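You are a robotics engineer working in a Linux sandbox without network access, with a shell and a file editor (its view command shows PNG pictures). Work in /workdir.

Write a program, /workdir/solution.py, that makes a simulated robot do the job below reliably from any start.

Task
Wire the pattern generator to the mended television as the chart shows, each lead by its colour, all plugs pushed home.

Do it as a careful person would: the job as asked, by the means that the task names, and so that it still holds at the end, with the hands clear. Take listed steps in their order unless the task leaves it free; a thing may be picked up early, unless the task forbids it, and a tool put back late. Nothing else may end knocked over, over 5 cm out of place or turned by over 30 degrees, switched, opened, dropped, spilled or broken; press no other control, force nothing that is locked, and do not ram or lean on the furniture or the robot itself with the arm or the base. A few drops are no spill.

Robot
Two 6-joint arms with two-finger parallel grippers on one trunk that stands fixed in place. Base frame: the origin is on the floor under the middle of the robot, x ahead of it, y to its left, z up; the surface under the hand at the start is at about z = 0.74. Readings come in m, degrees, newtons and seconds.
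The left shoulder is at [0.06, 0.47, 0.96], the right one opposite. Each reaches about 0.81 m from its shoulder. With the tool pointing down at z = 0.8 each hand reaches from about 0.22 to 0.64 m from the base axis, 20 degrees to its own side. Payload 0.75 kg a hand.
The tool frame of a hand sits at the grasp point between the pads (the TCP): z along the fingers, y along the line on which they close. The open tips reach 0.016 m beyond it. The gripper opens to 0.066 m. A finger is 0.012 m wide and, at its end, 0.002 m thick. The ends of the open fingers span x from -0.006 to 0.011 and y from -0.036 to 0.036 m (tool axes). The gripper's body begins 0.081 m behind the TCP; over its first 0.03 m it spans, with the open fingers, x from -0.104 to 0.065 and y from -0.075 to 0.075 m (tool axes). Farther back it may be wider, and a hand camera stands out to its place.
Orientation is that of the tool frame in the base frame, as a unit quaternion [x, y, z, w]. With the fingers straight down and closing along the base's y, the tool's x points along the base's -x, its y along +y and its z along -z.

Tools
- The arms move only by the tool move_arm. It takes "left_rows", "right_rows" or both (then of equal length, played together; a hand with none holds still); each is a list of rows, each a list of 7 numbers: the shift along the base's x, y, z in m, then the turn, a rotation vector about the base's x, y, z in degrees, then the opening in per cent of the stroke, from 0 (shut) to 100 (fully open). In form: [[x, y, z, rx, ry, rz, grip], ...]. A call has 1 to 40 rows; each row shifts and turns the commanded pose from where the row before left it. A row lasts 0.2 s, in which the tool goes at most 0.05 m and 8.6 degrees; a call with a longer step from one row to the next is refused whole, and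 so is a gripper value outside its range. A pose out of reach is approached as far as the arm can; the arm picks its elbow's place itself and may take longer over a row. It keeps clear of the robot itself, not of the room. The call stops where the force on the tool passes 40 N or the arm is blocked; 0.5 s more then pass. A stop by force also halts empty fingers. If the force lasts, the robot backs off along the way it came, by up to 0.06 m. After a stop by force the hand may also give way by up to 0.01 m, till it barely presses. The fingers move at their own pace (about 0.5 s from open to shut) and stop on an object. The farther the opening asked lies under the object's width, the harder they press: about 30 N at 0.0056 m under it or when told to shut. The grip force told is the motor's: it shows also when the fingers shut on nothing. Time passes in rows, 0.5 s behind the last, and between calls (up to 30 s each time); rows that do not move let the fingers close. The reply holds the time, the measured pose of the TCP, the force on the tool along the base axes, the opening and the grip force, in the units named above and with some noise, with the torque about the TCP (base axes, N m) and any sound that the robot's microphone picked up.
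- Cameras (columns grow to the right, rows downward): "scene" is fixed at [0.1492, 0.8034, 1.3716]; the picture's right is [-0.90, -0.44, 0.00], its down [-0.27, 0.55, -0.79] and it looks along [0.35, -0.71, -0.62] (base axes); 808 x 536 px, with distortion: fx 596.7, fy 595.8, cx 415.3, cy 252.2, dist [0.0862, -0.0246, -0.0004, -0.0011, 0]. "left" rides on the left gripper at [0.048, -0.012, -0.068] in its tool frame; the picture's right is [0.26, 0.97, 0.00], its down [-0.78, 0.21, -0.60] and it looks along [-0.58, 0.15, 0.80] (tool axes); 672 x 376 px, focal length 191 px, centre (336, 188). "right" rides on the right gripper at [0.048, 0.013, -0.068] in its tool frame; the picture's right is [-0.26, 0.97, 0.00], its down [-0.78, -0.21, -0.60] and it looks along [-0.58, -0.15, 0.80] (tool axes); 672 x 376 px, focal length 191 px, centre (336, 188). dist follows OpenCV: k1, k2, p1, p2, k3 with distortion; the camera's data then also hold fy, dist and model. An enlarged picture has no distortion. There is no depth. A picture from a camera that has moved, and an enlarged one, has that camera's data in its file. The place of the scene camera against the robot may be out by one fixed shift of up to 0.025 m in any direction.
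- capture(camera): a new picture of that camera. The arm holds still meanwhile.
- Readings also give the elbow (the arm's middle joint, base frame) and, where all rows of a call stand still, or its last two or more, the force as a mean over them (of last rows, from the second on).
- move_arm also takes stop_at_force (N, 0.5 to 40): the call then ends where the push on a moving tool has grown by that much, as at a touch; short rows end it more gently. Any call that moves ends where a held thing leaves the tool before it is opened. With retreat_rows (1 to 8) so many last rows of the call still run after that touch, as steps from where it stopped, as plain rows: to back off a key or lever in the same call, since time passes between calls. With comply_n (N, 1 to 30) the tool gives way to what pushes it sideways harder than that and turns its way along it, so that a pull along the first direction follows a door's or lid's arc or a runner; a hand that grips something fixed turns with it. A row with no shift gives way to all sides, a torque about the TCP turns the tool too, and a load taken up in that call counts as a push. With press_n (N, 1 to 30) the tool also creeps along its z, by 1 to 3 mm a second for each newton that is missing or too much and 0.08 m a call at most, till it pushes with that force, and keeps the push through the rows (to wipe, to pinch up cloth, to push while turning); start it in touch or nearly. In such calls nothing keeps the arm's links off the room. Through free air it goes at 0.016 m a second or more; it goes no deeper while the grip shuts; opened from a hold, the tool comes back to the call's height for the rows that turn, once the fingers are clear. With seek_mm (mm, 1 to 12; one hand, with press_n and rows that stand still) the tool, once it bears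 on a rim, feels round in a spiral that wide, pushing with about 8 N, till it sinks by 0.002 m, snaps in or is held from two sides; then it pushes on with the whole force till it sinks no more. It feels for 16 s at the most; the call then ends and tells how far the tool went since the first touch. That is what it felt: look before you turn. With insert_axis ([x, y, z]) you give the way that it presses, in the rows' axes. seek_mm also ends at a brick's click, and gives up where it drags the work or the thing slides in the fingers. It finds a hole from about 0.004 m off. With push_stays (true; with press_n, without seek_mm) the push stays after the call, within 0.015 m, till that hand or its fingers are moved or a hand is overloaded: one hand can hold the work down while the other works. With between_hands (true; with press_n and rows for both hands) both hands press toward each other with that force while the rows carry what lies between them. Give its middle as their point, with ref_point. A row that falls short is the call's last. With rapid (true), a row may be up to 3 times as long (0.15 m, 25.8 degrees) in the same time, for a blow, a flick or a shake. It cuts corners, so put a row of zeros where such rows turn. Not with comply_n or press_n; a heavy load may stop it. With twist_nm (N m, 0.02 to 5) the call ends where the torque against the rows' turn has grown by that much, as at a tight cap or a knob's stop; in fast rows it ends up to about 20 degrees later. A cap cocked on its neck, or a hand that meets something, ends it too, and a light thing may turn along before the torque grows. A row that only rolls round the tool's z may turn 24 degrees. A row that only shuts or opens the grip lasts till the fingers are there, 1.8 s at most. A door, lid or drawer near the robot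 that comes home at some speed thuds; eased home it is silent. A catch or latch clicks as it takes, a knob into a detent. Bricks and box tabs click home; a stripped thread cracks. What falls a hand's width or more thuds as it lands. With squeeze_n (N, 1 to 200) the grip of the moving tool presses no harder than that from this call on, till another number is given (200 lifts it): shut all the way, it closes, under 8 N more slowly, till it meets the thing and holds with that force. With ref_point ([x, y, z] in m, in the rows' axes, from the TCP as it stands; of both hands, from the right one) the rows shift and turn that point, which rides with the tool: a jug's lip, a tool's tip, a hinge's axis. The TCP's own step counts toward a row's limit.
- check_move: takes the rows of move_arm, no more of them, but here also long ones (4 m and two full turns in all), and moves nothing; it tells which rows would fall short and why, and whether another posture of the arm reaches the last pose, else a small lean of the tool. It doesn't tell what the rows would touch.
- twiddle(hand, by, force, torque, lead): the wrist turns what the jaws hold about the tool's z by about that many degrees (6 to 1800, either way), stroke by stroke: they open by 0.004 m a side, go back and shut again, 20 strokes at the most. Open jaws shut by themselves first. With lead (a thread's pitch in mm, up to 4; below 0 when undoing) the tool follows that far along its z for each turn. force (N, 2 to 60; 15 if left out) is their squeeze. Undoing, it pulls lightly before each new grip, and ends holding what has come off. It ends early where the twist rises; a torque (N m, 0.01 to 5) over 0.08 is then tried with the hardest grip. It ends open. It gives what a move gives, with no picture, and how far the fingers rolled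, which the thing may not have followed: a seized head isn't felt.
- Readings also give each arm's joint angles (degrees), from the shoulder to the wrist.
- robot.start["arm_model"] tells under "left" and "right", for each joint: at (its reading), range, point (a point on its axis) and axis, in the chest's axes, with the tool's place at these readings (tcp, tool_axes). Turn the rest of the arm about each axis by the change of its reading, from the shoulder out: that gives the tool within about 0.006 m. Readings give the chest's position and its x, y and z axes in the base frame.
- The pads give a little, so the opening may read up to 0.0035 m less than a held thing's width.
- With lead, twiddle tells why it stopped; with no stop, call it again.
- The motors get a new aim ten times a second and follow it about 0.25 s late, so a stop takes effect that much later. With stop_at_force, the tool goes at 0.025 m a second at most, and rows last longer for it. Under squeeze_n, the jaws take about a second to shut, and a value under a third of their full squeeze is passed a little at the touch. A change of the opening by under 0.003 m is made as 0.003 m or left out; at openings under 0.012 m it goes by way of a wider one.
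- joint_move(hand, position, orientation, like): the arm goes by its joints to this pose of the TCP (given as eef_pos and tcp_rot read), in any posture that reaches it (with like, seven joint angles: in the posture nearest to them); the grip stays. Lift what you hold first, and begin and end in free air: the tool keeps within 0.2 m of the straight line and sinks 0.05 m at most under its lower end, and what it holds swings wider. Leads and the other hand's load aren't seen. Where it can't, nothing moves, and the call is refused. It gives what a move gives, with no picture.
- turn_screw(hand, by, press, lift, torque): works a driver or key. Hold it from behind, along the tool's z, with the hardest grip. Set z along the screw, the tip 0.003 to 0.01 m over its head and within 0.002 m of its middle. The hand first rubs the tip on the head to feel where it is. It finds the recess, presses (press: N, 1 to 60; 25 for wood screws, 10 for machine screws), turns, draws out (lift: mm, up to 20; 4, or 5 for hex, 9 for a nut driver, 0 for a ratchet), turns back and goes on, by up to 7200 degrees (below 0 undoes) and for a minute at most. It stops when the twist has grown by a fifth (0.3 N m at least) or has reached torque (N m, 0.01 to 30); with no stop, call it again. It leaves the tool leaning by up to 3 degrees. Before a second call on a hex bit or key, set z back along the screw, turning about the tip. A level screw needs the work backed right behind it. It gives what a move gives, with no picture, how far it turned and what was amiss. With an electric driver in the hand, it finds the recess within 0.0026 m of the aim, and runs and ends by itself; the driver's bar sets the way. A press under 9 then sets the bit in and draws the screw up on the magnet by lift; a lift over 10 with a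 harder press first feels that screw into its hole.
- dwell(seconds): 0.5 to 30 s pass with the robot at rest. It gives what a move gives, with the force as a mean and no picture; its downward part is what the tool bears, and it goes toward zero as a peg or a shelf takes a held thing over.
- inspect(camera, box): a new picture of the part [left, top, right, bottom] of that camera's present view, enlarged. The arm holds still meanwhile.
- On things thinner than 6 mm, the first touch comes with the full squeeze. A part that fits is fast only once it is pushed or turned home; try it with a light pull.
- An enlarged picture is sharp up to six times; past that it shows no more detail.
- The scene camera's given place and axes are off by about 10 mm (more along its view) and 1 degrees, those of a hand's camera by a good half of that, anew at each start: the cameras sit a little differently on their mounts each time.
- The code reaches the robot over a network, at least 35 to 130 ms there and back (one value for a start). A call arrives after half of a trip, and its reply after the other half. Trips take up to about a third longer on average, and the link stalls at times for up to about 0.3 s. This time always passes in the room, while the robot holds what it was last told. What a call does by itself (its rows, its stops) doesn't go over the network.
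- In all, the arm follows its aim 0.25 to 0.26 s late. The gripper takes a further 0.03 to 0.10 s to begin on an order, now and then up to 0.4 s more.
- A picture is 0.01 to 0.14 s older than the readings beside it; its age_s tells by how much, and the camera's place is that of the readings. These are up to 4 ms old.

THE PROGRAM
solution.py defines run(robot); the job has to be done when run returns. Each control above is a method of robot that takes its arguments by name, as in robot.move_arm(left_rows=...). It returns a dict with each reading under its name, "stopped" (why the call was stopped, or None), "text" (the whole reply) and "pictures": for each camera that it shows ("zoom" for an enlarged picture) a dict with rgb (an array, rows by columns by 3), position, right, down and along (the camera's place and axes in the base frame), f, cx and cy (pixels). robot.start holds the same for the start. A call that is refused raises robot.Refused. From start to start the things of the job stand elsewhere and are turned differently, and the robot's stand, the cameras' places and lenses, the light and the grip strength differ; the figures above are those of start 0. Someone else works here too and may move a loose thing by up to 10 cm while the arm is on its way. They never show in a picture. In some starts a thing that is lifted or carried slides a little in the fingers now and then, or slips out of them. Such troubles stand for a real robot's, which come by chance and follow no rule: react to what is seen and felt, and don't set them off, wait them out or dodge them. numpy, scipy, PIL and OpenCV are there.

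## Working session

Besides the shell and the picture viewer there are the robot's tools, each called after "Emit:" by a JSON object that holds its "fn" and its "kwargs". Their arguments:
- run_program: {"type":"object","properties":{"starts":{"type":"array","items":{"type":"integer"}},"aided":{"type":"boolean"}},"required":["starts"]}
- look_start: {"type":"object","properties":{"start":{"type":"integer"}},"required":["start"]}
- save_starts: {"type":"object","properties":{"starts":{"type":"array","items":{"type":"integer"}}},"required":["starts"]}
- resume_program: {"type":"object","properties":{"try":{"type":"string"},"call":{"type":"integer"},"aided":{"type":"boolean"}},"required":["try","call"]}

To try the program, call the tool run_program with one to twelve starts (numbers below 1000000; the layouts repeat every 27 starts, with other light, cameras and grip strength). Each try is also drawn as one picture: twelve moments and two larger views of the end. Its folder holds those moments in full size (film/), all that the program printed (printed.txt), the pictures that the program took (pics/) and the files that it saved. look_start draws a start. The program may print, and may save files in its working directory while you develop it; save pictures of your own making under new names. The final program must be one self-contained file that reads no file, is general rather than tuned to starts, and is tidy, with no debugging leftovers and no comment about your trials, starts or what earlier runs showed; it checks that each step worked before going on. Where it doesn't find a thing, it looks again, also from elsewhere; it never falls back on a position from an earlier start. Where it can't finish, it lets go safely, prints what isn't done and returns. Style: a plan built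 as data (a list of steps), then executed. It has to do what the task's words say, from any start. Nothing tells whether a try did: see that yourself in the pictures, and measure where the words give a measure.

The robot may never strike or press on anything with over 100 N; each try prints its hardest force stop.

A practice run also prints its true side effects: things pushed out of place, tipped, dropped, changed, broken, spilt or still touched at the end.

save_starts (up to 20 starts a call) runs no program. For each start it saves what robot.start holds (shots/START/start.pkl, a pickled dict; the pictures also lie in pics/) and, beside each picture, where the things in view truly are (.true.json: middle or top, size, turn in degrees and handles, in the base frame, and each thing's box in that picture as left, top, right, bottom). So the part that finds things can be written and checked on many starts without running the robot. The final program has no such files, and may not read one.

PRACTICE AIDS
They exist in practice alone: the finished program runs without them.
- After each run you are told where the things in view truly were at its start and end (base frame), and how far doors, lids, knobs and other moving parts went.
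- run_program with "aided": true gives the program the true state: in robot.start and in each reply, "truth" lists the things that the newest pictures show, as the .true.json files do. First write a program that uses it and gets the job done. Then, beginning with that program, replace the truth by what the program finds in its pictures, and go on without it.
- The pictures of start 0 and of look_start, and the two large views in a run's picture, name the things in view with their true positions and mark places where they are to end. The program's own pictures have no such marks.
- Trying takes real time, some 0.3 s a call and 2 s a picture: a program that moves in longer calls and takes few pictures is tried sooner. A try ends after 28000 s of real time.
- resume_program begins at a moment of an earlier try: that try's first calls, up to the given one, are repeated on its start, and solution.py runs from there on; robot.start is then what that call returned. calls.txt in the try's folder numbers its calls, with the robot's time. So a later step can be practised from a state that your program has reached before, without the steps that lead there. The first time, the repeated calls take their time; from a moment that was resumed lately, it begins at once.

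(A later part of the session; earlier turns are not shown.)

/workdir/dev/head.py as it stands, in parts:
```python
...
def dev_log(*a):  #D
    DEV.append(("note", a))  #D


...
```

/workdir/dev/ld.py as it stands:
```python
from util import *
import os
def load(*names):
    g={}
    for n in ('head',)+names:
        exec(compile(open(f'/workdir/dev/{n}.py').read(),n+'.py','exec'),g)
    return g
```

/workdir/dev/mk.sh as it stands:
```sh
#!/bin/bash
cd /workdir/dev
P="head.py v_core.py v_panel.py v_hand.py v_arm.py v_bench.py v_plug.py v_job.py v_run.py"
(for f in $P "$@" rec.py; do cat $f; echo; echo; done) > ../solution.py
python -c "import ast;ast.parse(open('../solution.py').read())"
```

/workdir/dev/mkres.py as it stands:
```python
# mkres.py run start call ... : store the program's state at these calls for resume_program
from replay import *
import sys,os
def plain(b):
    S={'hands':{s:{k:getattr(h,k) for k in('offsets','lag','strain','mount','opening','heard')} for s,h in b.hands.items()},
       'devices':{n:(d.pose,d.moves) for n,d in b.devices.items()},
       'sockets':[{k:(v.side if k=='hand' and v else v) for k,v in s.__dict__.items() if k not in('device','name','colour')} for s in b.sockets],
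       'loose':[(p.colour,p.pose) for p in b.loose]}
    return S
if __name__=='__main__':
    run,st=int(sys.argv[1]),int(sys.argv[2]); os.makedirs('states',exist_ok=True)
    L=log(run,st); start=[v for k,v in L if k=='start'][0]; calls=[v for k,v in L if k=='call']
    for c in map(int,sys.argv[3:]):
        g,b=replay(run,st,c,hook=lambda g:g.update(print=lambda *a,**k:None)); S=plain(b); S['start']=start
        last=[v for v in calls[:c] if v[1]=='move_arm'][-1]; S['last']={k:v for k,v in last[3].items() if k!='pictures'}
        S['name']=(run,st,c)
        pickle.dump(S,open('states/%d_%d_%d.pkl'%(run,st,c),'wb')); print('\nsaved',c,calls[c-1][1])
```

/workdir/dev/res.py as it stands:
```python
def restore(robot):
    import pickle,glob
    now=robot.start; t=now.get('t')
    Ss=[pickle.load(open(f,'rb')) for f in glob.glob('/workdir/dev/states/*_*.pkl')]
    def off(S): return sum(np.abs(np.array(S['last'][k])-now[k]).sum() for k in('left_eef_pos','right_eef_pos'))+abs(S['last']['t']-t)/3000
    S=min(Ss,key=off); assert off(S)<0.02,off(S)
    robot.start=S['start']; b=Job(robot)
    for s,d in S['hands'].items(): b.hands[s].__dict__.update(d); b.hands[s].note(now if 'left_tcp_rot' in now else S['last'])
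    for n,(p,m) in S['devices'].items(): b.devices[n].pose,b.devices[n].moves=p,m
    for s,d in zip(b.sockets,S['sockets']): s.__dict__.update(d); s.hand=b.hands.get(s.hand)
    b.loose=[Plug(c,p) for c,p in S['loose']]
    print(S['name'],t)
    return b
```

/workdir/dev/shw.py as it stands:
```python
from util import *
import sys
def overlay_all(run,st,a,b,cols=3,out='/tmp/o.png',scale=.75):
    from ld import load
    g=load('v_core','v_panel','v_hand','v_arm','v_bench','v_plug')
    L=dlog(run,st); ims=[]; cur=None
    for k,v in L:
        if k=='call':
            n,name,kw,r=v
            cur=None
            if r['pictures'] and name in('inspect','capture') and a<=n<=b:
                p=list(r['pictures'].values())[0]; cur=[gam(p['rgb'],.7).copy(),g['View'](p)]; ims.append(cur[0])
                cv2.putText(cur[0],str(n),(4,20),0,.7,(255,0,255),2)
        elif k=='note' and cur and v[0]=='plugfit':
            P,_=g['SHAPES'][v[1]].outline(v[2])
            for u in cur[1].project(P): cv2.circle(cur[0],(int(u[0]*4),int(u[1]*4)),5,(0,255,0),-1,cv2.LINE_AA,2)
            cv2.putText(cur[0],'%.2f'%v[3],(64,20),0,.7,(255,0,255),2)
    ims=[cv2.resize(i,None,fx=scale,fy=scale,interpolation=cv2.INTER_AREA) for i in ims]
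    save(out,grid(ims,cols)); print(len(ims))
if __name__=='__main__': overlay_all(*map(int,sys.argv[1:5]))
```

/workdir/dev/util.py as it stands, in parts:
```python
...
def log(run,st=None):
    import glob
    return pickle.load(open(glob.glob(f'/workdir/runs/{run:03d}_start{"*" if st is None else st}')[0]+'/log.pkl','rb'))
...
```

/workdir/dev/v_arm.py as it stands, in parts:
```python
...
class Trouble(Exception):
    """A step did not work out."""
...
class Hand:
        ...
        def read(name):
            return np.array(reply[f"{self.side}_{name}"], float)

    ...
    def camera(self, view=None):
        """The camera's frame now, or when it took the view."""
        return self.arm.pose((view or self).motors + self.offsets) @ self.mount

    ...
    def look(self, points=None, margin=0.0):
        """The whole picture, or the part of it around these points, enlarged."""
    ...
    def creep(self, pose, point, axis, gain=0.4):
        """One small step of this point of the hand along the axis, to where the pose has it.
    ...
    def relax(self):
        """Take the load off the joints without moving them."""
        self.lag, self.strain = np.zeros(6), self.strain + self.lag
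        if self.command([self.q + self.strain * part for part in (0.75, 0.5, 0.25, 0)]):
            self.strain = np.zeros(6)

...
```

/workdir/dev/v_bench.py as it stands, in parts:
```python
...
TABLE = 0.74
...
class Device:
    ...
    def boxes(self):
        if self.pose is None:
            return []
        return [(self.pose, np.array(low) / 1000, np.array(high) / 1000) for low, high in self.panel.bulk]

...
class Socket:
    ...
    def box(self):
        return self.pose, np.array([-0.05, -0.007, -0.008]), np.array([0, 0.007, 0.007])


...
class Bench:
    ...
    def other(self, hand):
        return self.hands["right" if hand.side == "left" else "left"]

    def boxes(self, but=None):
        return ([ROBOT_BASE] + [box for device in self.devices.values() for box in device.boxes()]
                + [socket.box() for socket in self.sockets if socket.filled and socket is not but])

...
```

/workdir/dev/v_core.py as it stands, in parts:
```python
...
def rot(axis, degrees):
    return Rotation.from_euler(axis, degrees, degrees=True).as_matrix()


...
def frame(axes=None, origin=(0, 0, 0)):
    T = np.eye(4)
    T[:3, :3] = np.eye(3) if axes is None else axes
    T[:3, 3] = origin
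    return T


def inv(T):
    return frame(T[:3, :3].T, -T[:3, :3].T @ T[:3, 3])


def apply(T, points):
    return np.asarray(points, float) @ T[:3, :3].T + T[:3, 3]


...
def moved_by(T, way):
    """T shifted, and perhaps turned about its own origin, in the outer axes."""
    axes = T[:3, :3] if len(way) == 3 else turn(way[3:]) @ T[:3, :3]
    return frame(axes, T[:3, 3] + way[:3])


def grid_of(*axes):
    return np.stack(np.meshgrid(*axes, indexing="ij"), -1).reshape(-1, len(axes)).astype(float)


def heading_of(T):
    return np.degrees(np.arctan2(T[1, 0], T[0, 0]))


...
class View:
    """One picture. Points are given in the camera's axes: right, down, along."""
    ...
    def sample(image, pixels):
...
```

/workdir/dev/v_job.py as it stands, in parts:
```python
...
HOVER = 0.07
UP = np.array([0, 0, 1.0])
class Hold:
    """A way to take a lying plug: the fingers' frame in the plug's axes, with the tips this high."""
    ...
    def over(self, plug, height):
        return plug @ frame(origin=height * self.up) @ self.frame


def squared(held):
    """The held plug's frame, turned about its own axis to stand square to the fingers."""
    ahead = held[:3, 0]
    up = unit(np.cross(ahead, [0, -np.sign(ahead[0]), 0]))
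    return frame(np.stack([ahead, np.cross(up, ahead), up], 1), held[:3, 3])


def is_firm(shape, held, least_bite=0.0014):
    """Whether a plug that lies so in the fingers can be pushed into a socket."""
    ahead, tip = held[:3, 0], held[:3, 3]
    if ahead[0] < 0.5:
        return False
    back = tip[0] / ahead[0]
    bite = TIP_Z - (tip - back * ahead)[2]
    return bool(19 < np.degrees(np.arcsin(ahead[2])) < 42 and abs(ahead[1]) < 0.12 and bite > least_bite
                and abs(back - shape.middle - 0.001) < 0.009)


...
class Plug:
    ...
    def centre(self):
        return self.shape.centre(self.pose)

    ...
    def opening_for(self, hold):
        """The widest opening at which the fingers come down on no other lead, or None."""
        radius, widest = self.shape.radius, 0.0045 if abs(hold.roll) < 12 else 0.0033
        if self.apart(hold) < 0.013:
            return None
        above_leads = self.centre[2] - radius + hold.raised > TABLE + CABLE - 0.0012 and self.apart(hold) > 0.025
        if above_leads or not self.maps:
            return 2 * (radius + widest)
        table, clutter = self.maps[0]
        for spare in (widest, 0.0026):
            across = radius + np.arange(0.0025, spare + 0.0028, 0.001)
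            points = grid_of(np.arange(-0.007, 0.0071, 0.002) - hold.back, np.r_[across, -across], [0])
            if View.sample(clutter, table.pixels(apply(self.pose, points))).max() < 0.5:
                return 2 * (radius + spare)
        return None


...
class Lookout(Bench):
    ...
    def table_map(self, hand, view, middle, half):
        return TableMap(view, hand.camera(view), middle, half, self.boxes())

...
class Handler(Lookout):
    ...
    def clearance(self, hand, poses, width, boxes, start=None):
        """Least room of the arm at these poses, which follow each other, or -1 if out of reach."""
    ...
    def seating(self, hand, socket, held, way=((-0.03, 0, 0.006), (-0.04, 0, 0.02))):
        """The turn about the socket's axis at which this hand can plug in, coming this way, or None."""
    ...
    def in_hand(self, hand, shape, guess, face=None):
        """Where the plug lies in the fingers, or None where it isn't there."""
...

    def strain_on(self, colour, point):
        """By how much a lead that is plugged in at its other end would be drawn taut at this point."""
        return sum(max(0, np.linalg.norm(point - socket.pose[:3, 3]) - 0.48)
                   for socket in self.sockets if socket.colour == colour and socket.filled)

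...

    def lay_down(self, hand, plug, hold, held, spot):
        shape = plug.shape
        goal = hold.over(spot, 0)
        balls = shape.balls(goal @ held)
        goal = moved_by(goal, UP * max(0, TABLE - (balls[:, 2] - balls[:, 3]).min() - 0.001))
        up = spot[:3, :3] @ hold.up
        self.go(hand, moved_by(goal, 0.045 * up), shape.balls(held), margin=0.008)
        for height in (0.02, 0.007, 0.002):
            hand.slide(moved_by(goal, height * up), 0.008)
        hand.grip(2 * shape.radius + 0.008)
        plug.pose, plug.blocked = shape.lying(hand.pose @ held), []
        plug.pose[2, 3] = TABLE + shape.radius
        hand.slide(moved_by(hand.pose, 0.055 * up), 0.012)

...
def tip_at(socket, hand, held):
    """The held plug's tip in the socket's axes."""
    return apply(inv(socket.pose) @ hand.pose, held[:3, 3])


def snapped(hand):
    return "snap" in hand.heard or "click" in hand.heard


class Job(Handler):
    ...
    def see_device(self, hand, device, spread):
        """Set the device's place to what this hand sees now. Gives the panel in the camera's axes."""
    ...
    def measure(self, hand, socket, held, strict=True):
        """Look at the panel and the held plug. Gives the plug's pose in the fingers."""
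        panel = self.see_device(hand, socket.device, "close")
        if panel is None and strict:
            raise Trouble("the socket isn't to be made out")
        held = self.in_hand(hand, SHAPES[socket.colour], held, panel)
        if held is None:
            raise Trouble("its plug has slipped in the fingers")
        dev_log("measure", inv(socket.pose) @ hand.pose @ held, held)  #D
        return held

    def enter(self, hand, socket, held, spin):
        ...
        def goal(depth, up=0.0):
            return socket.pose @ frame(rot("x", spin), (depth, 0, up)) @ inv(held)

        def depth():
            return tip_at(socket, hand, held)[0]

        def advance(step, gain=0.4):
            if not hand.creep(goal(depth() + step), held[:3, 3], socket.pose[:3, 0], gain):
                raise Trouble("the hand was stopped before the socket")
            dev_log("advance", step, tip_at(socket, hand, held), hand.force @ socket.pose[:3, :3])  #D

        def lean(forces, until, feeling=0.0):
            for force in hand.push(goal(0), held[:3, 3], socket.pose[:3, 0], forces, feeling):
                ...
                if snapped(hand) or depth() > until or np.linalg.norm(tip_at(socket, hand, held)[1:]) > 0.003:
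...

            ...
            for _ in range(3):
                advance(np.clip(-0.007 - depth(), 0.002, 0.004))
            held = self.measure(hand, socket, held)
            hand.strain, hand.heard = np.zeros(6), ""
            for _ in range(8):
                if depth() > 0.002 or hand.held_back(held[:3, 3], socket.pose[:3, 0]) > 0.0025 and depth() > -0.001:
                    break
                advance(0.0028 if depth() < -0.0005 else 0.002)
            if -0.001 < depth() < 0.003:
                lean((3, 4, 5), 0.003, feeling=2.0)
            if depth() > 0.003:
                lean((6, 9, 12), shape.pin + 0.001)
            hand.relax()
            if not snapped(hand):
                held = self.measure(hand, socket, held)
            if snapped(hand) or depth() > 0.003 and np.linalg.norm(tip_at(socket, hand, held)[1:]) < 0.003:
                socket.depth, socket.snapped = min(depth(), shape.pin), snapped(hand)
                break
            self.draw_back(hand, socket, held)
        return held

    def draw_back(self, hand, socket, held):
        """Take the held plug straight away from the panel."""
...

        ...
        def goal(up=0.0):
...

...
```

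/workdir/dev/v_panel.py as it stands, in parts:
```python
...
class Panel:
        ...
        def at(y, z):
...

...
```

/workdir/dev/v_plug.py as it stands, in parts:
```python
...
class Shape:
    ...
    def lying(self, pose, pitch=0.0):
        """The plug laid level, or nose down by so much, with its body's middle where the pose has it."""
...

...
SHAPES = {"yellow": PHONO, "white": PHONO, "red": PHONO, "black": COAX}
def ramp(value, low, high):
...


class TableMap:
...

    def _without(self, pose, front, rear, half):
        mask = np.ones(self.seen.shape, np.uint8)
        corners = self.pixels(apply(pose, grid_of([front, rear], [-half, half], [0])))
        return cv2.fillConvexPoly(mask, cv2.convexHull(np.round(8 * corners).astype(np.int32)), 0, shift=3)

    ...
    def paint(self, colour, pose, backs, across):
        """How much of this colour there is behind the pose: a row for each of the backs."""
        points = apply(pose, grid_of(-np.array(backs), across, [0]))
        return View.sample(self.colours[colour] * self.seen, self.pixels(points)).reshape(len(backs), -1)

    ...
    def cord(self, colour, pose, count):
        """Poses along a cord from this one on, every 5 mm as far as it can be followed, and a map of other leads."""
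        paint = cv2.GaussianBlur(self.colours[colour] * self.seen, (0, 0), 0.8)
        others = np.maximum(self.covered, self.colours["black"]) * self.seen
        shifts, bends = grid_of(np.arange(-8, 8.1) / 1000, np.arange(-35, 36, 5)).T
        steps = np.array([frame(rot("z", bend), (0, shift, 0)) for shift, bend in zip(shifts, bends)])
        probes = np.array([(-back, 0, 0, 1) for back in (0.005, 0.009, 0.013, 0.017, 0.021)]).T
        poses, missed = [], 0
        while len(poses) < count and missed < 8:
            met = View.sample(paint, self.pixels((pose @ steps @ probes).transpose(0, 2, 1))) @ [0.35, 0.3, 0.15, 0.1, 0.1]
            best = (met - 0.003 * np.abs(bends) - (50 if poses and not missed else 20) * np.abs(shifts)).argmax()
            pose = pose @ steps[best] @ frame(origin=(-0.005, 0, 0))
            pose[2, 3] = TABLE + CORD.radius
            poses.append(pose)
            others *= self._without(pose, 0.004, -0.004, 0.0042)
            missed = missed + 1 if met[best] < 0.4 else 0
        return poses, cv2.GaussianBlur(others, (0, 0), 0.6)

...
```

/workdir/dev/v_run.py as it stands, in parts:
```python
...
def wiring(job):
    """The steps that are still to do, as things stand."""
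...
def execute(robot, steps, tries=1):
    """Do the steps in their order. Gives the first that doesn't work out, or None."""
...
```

View /tmp/o.png

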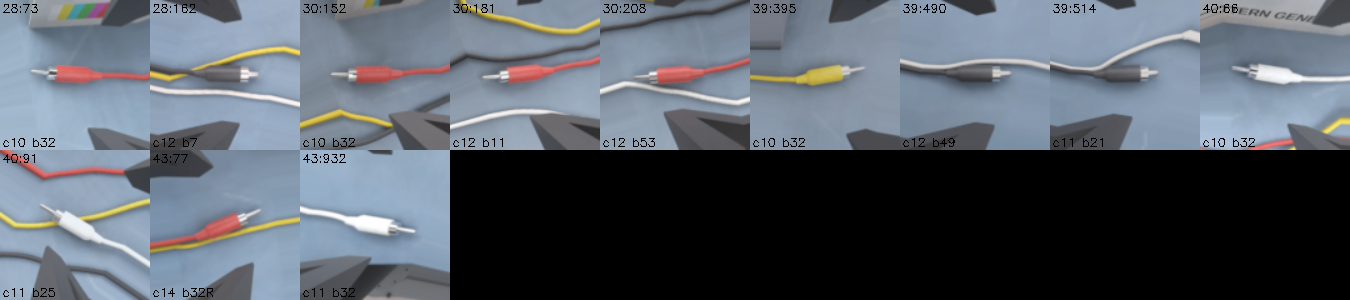

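```bash
cd /workdir/dev && python - <<'E'
s=open('v_job.py').read()
a=s.index('    def strain_on(self'); b=s.index('    def lay_down(self')
new='''    def strain_on(self, colour, points):
        """By how much a lead that is plugged in at its other end would be drawn taut at these points."""
        return sum(np.maximum(0, np.linalg.norm(points[..., :2] - socket.pose[:2, 3], axis=-1) - 0.48)
                   for socket in self.sockets if socket.colour == colour and socket.filled)

    def spots(self, plug):
        """Places (x, y, heading) for a plug's middle, and their costs: the way there, other leads, the strain."""
        shape, heading = plug.shape, heading_of(plug.pose)
        body = grid_of(shape.middle - np.arange(0, shape.length, 0.004), np.arange(-0.024, 0.0241, 0.003))
        weight = np.where(np.abs(body[:, 0]) < 0.014, 1, 0.3) * ramp(-np.abs(body[:, 1]), -0.028, -0.014)
        places = grid_of(np.arange(0.275, 0.52, 0.006), plug.centre[1] + np.arange(-0.3, 0.301, 0.01))
        fixed = (np.linalg.norm((places - plug.centre[:2]) * [1, 0.8], axis=1)
                 + 3 * self.strain_on(plug.colour, places))
        spots, costs = [], []
        for spin in (0, 35, -35, 70, -70, 110, -110, 150, -150):
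            points = places[:, None] + body @ rot("z", heading + spin)[:2, :2].T
            mess, seen = np.max([[table.at(layer, points) for layer in (clutter, table.seen)]
                                 for table, clutter in plug.maps], 0)
            mess *= weight
            spots.append(np.c_[places, np.full(len(places), heading + spin)])
            costs.append(fixed + 0.0022 * abs(spin) + 0.13 * mess.max(1) + 0.4 * mess.mean(1)
                         + 0.11 * (1 - seen.mean(1)))
        return np.vstack(spots), np.concatenate(costs)

    def free_spot(self, plug, socket, hand, hold):
        """A place for a held plug, near its own and clear of the other leads, where it can be taken firmly."""
        shape = plug.shape
        table = self.table_map(hand, hand.look(), plug.centre, (0.2, 0.2))
        plug.maps.append((table, table.clutter(plug.colour, plug.pose)))
        crowded = self.boxes() + [other.box() for other in self.sockets if other is not socket]
        firm = [Hold(shape, tilt, 0, shape.middle + 0.002) for tilt in (30, 25, 21)]
        takers = [(taker, later) for later in firm for taker in self.hands.values()
                  if self.seating(taker, socket, squared(inv(later.frame))) is not None][:2]
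        spots, costs = self.spots(plug)
        dev_log("spots", [(t.image, t.seen, c, t.corner) for t, c in plug.maps])  #D
        while takers and costs.min() < 0.9:
            x, y, heading = spots[costs.argmin()]
            pose = frame(rot("z", heading), (x, y, TABLE + shape.radius)) @ frame(origin=(shape.middle, 0, 0))
            if (any(self.clearance(taker, [later.over(pose, h) for h in (0, 0.04, HOVER)], 0.024, crowded) > 0.018
                    for taker, later in takers)
                    and self.clearance(hand, [hold.over(pose, h) for h in (0, 0.025, 0.05)], 0.024,
                                       self.boxes()) > 0.006):
                dev_log("say", "spot", plug.centre, round(heading_of(plug.pose)), spots[costs.argmin()], costs.min())  #D
                return pose
            costs[np.linalg.norm(spots - (x, y, heading), axis=1) < 0.015 + 0.03 * costs.min()] = np.inf
        level = shape.lying(plug.pose)
        return moved_by(level, UP * (TABLE + shape.radius - level[2, 3]))

'''
s=s[:a]+new+s[b:]
s=s.replace("def is_firm(shape, held, least_bite=0.0014):","def is_firm(shape, held, least_bite=0.0007):")
old=s[s.index("            if -0.001 < depth() < 0.003:\n"):s.index("            self.draw_back(hand, socket, held)\n        return held")]
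new='''            if -0.001 < depth() < 0.003:
                lean((3, 4, 5), 0.003, feeling=2.0)
            if depth() > min(0.003, shape.pin - 0.0078):
                lean((6, 9, 12), shape.pin + 0.001)
            hand.relax()
            if not snapped(hand):
                held = self.measure(hand, socket, held)
            if snapped(hand) or depth() > 0.003 and np.linalg.norm(tip_at(socket, hand, held)[1:]) < 0.008:
                socket.depth, socket.snapped = min(depth(), shape.pin), snapped(hand)
                break
'''
s=s.replace(old,new)
open('v_job.py','w').write(s)
s=open('v_plug.py').read()
s=s.replace('''    def _without(self''','''    def at(self, layer, points):
        """A layer's values at these points; nought outside the map."""
        pixels = self.pixels(points)
        return View.sample(layer, pixels) * np.all((pixels > 0) & (pixels < layer.shape[::-1]), -1)

    def _without(self''')
s=s.replace("return View.sample(self.colours[colour] * self.seen, self.pixels(points)).reshape(len(backs), -1)","return self.at(self.colours[colour] * self.seen, points).reshape(len(backs), -1)")
s=s.replace("met = View.sample(paint, self.pixels((pose @ steps @ probes).transpose(0, 2, 1))) @ [0.35, 0.3, 0.15, 0.1, 0.1]","met = self.at(paint, (pose @ steps @ probes).transpose(0, 2, 1)) @ [0.35, 0.3, 0.15, 0.1, 0.1]")
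open('v_plug.py','w').write(s)
s=open('v_job.py').read()
s=s.replace("if View.sample(clutter, table.pixels(apply(self.pose, points))).max() < 0.5:","if table.at(clutter, apply(self.pose, points)).max() < 0.5:")
open('v_job.py','w').write(s)
E
python shw.py 38 32 599 612; sed -n 1,134p v_panel.py | grep -n "def track" -A32
```

```text
4
87:    def track(self, view, guess):
88-        """Likely poses of a face that lies within millimetres of the guess and may be partly hidden."""
89-        shifts = grid_of([-3, 0, 3], np.arange(-6, 6.1, 1), np.arange(-6, 6.1, 1.5)) / 1000
90-        pixels, normals = outline_in(view, apply(guess, self.outline[0] + shifts[:, None]),
91-                                     self.outline[1] @ guess[:3, :3].T)
92-        blur = round(max(1.0, 0.0005 * view.f / np.linalg.norm(apply(guess, (0, 0, SOCKET_HEIGHT / 1000)))), 1)
93-        score = (view.edge_strength(pixels, normals, blur) * view.sample(view.free(), pixels)).mean(1)
94-        return [guess @ frame(origin=shifts[k]) for k in np.argsort(-score)[:2]] + [guess]
95-
96-    def refine(self, view, guess, slack, least_seen):
97-        """Pose of the face fitted to its edges, and the share of them that were met."""
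98-        middle = frame(origin=(0, 0, SOCKET_HEIGHT / 1000))
99-
100-        def pose(x):
101-            return nudge(guess @ middle, x) @ inv(middle)
102-
103-        def outline(x):
104-            T = pose(x)
105-            return apply(T, self.outline[0]), self.outline[1] @ T[:3, :3].T
106-
107-        per_mm = 0.001 * view.f / np.linalg.norm((guess @ middle)[:3, 3])
108-        reaches = np.maximum(np.array([3, 2.5, 2, 1.5, 1, 0.6, 0.5]) * per_mm, 2)
109-        spread = np.array([0.01, 0.01, 0.01, slack, slack, slack])
110-        x, met = fit_outline([view], outline, np.zeros(6), lambda x: x / spread, reaches, view.visible)
111-        return pose(x), np.nansum(met) / max(np.isfinite(met).sum(), least_seen * met.size)
112-
113-
114-BARS = ((190, 175, 40), (40, 170, 175), (50, 150, 55), (165, 60, 165), (170, 50, 50), (50, 55, 170))
115-PANELS = {
116-    "generator": Panel(
117-        size=(220, 95), rim=(0.0, 0.0, 95.1), ground=175, ink=35,
118-        sockets={"VIDEO": (75, "yellow"), "LEFT": (40, "white"), "RIGHT": (5, "red"),
119-                 "RF OUT": (-40, "black"), "SYNC": (-80, "grey")},
```

View /tmp/o.png

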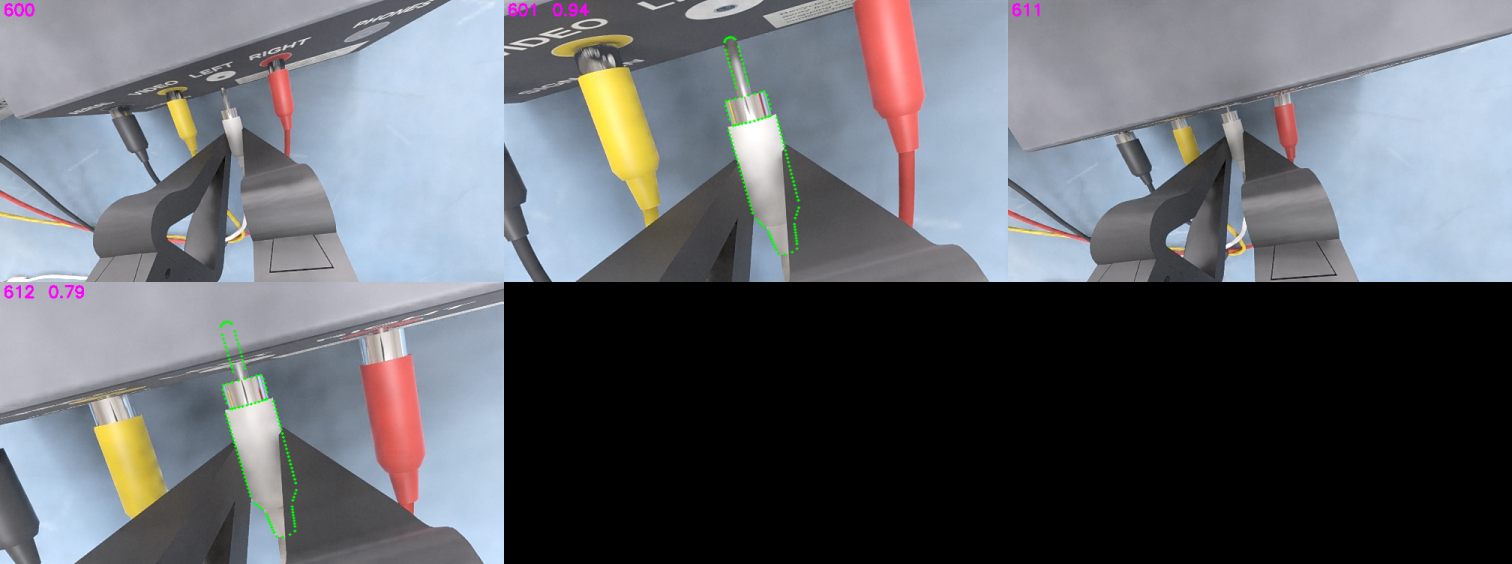

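```bash
cd /workdir/dev && python - <<'E'
s=open('v_job.py').read()
s=s.replace('''        panel = self.see_device(hand, socket.device, "close")
        if panel is None and strict:
            raise Trouble("the socket isn't to be made out")
        held = self.in_hand(hand, SHAPES[socket.colour], held, panel)
''','''        edge_on = (inv(socket.pose) @ hand.camera())[0, 3] > -0.008
        if (edge_on or self.see_device(hand, socket.device, "close") is None) and strict:
            raise Trouble("the socket isn't to be made out")
        held = self.in_hand(hand, SHAPES[socket.colour], held, inv(hand.camera()) @ socket.device.pose)
''')
old=s[s.index("            if not snapped(hand):\n                held = self.measure"):s.index("            self.draw_back(hand, socket, held)\n        return held")]
new='''            socket.snapped, socket.depth = snapped(hand), entered()
            if not socket.snapped:
                held = self.measure(hand, socket, held, strict=False)
                socket.depth = entered()
            if socket.filled:
                break
'''
s=s.replace(old,new)
s=s.replace('''        def advance(step, gain=0.4):
            if not hand.creep(goal(depth() + step)''','''        def entered():
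            return min(depth(), shape.pin) if snapped(hand) or depth() > 0.003 else None

        def advance(step, gain=0.4):
            if not hand.creep(goal(depth() + step)''')
open('v_job.py','w').write(s)
E
cat > t_edge.py <<'E'
from ld import *
g=load('v_core','v_panel','v_hand','v_arm'); globals().update(g)
import sys
v0=[]
for st in (28,30,32,33,36,39,40,41,43):
    M={}
    for k,v in log(38,st):
        if k=='note' and v[0]=='mount': M[v[1]]=v[2][0]
        if k=='note' and v[0]=='hold': side=v[2]
        if k=='note' and v[0]=='measure' and -15<v[1][0,3]*1e3<-3: v0.append((v[1]@inv(v[2])@M[side])[0,3]*1e3)
print(np.round(sorted(v0)[::-1][:12],1))
E
python t_edge.py; python mkres.py 38 44 732 2>&1 | tail -1; python tr.py 38 44 730 775 match strain push advance plugfit measure down | cut -c1-120
```

```text
[-21.1 -23.1 -23.3 -25.3 -25.9 -26.2 -27.1 -27.2 -27.5 -28.5 -28.8 -29.2]
saved 732 move_arm
741 !! check 0.85 [3.  0.2 0. ] 0.8 False
748 !! regrip 0.0055 [ 0.3 -0.7  1.3]
752 STOP None snap
758 !! check 0.93 [9.2 0.4 0. ] 0.9 True
762 survey black 0.86 [200 -174 747] False
766 survey black 0.93 [432 104 747] True
770 HOLD the black lead in AERIAL of the television left tilt0 roll0 back28 raised0.0 bite6.8 open23 False
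```

```bash
cd /workdir/dev && rm states/38_44_732.pkl; python mkres.py 38 44 758 2>&1 | tail -1; cat > e18.py <<'E'
def run(robot):
    job=restore(robot)
    for s in job.sockets: s.setbacks=min(s.setbacks,2)
    while failed := execute(robot, wiring(job)):
        failed.subject.setbacks += 1
    print([str(socket) for socket in job.sockets if not socket.home])
E
./mk.sh res.py e18.py
```

```text
saved 758 inspect
```

Emit:
{"fn": "resume_program", "kwargs": {"try": "038_start44", "call": 758}}

```text
start 44: the program ran to its end; ended at 1964 s after 439 calls; force stops 0; side effects: none; picture: runs/039_start44/film.png
truly, at the start (base frame, m): yellow lead middle [0.446, -0.219, 0.743]; yellow plug middle [0.476, 0.062, 0.746], turned -14.0 degrees; yellow plug middle [0.441, -0.505, 0.746], turned -2.0 degrees; white lead middle [0.269, 0.013, 0.742]; white plug middle [0.307, 0.302, 0.746], turned -8.0 degrees; white plug middle [0.232, -0.275, 0.746], turned -10.0 degrees; red lead middle [0.458, -0.096, 0.744]; red plug middle [0.472, 0.189, 0.746], turned -9.0 degrees; red plug middle [0.449, -0.381, 0.746], turned -175.0 degrees; black lead middle [0.38, -0.157, 0.742]; black plug middle [0.385, 0.132, 0.747], turned -2.0 degrees; black plug middle [0.377, -0.445, 0.747], turned -1.0 degrees; mended television middle [0.659, -0.203, 0.862], turned -89.0 degrees
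truly, at the end (base frame, m): yellow lead middle [0.41, -0.02, 0.765]; yellow plug middle [0.522, 0.166, 0.795], turned -84.0 degrees; yellow plug middle [0.508, -0.165, 0.795], turned 88.0 degrees; white lead middle [0.392, -0.04, 0.759]; white plug middle [0.523, 0.131, 0.795], turned -86.0 degrees; white plug middle [0.508, -0.2, 0.795], turned 93.0 degrees; red lead middle [0.413, -0.021, 0.766]; red plug middle [0.527, 0.096, 0.795], turned -85.0 degrees; red plug middle [0.508, -0.235, 0.795], turned -90.0 degrees; black lead middle [0.421, -0.102, 0.77]; black plug middle [0.506, -0.12, 0.795], turned -90.0 degrees; black plug middle [0.527, 0.051, 0.795], turned -86.0 degrees; mended television middle [0.659, -0.203, 0.862], turned -89.0 degrees; pattern generator middle [0.617, 0.097, 0.788], turned -86.0 degrees; wiring chart middle [0.754, 0.121, 0.88], turned -88.0 degrees
truly, parts that move: brown flat box lid flap turns from 90 (shut) to 0 (open) degrees: 0 at the start, 0 to 0 on the way, 0 at the end
(38, 44, 758) 1217.2
btl 10.0 laid; btr 0.6 p15 in; ytl 14.0 Could not connect the yellow lead in VIDEO of the television: the fingers don't get down beside its plug.
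tow; wgl 1.6 p13 in; rtl 12.1 laid; rtr 10.0 laid; rtr 0.6 p13 in; Could not connect the yellow lead in VIDEO of the television: its plug is no longer where it was seen.
ytr 0.0 p13 in; []
cpu 69
```

```bash
cd /workdir/dev && ./mk.sh
```

```text
(no output)
```

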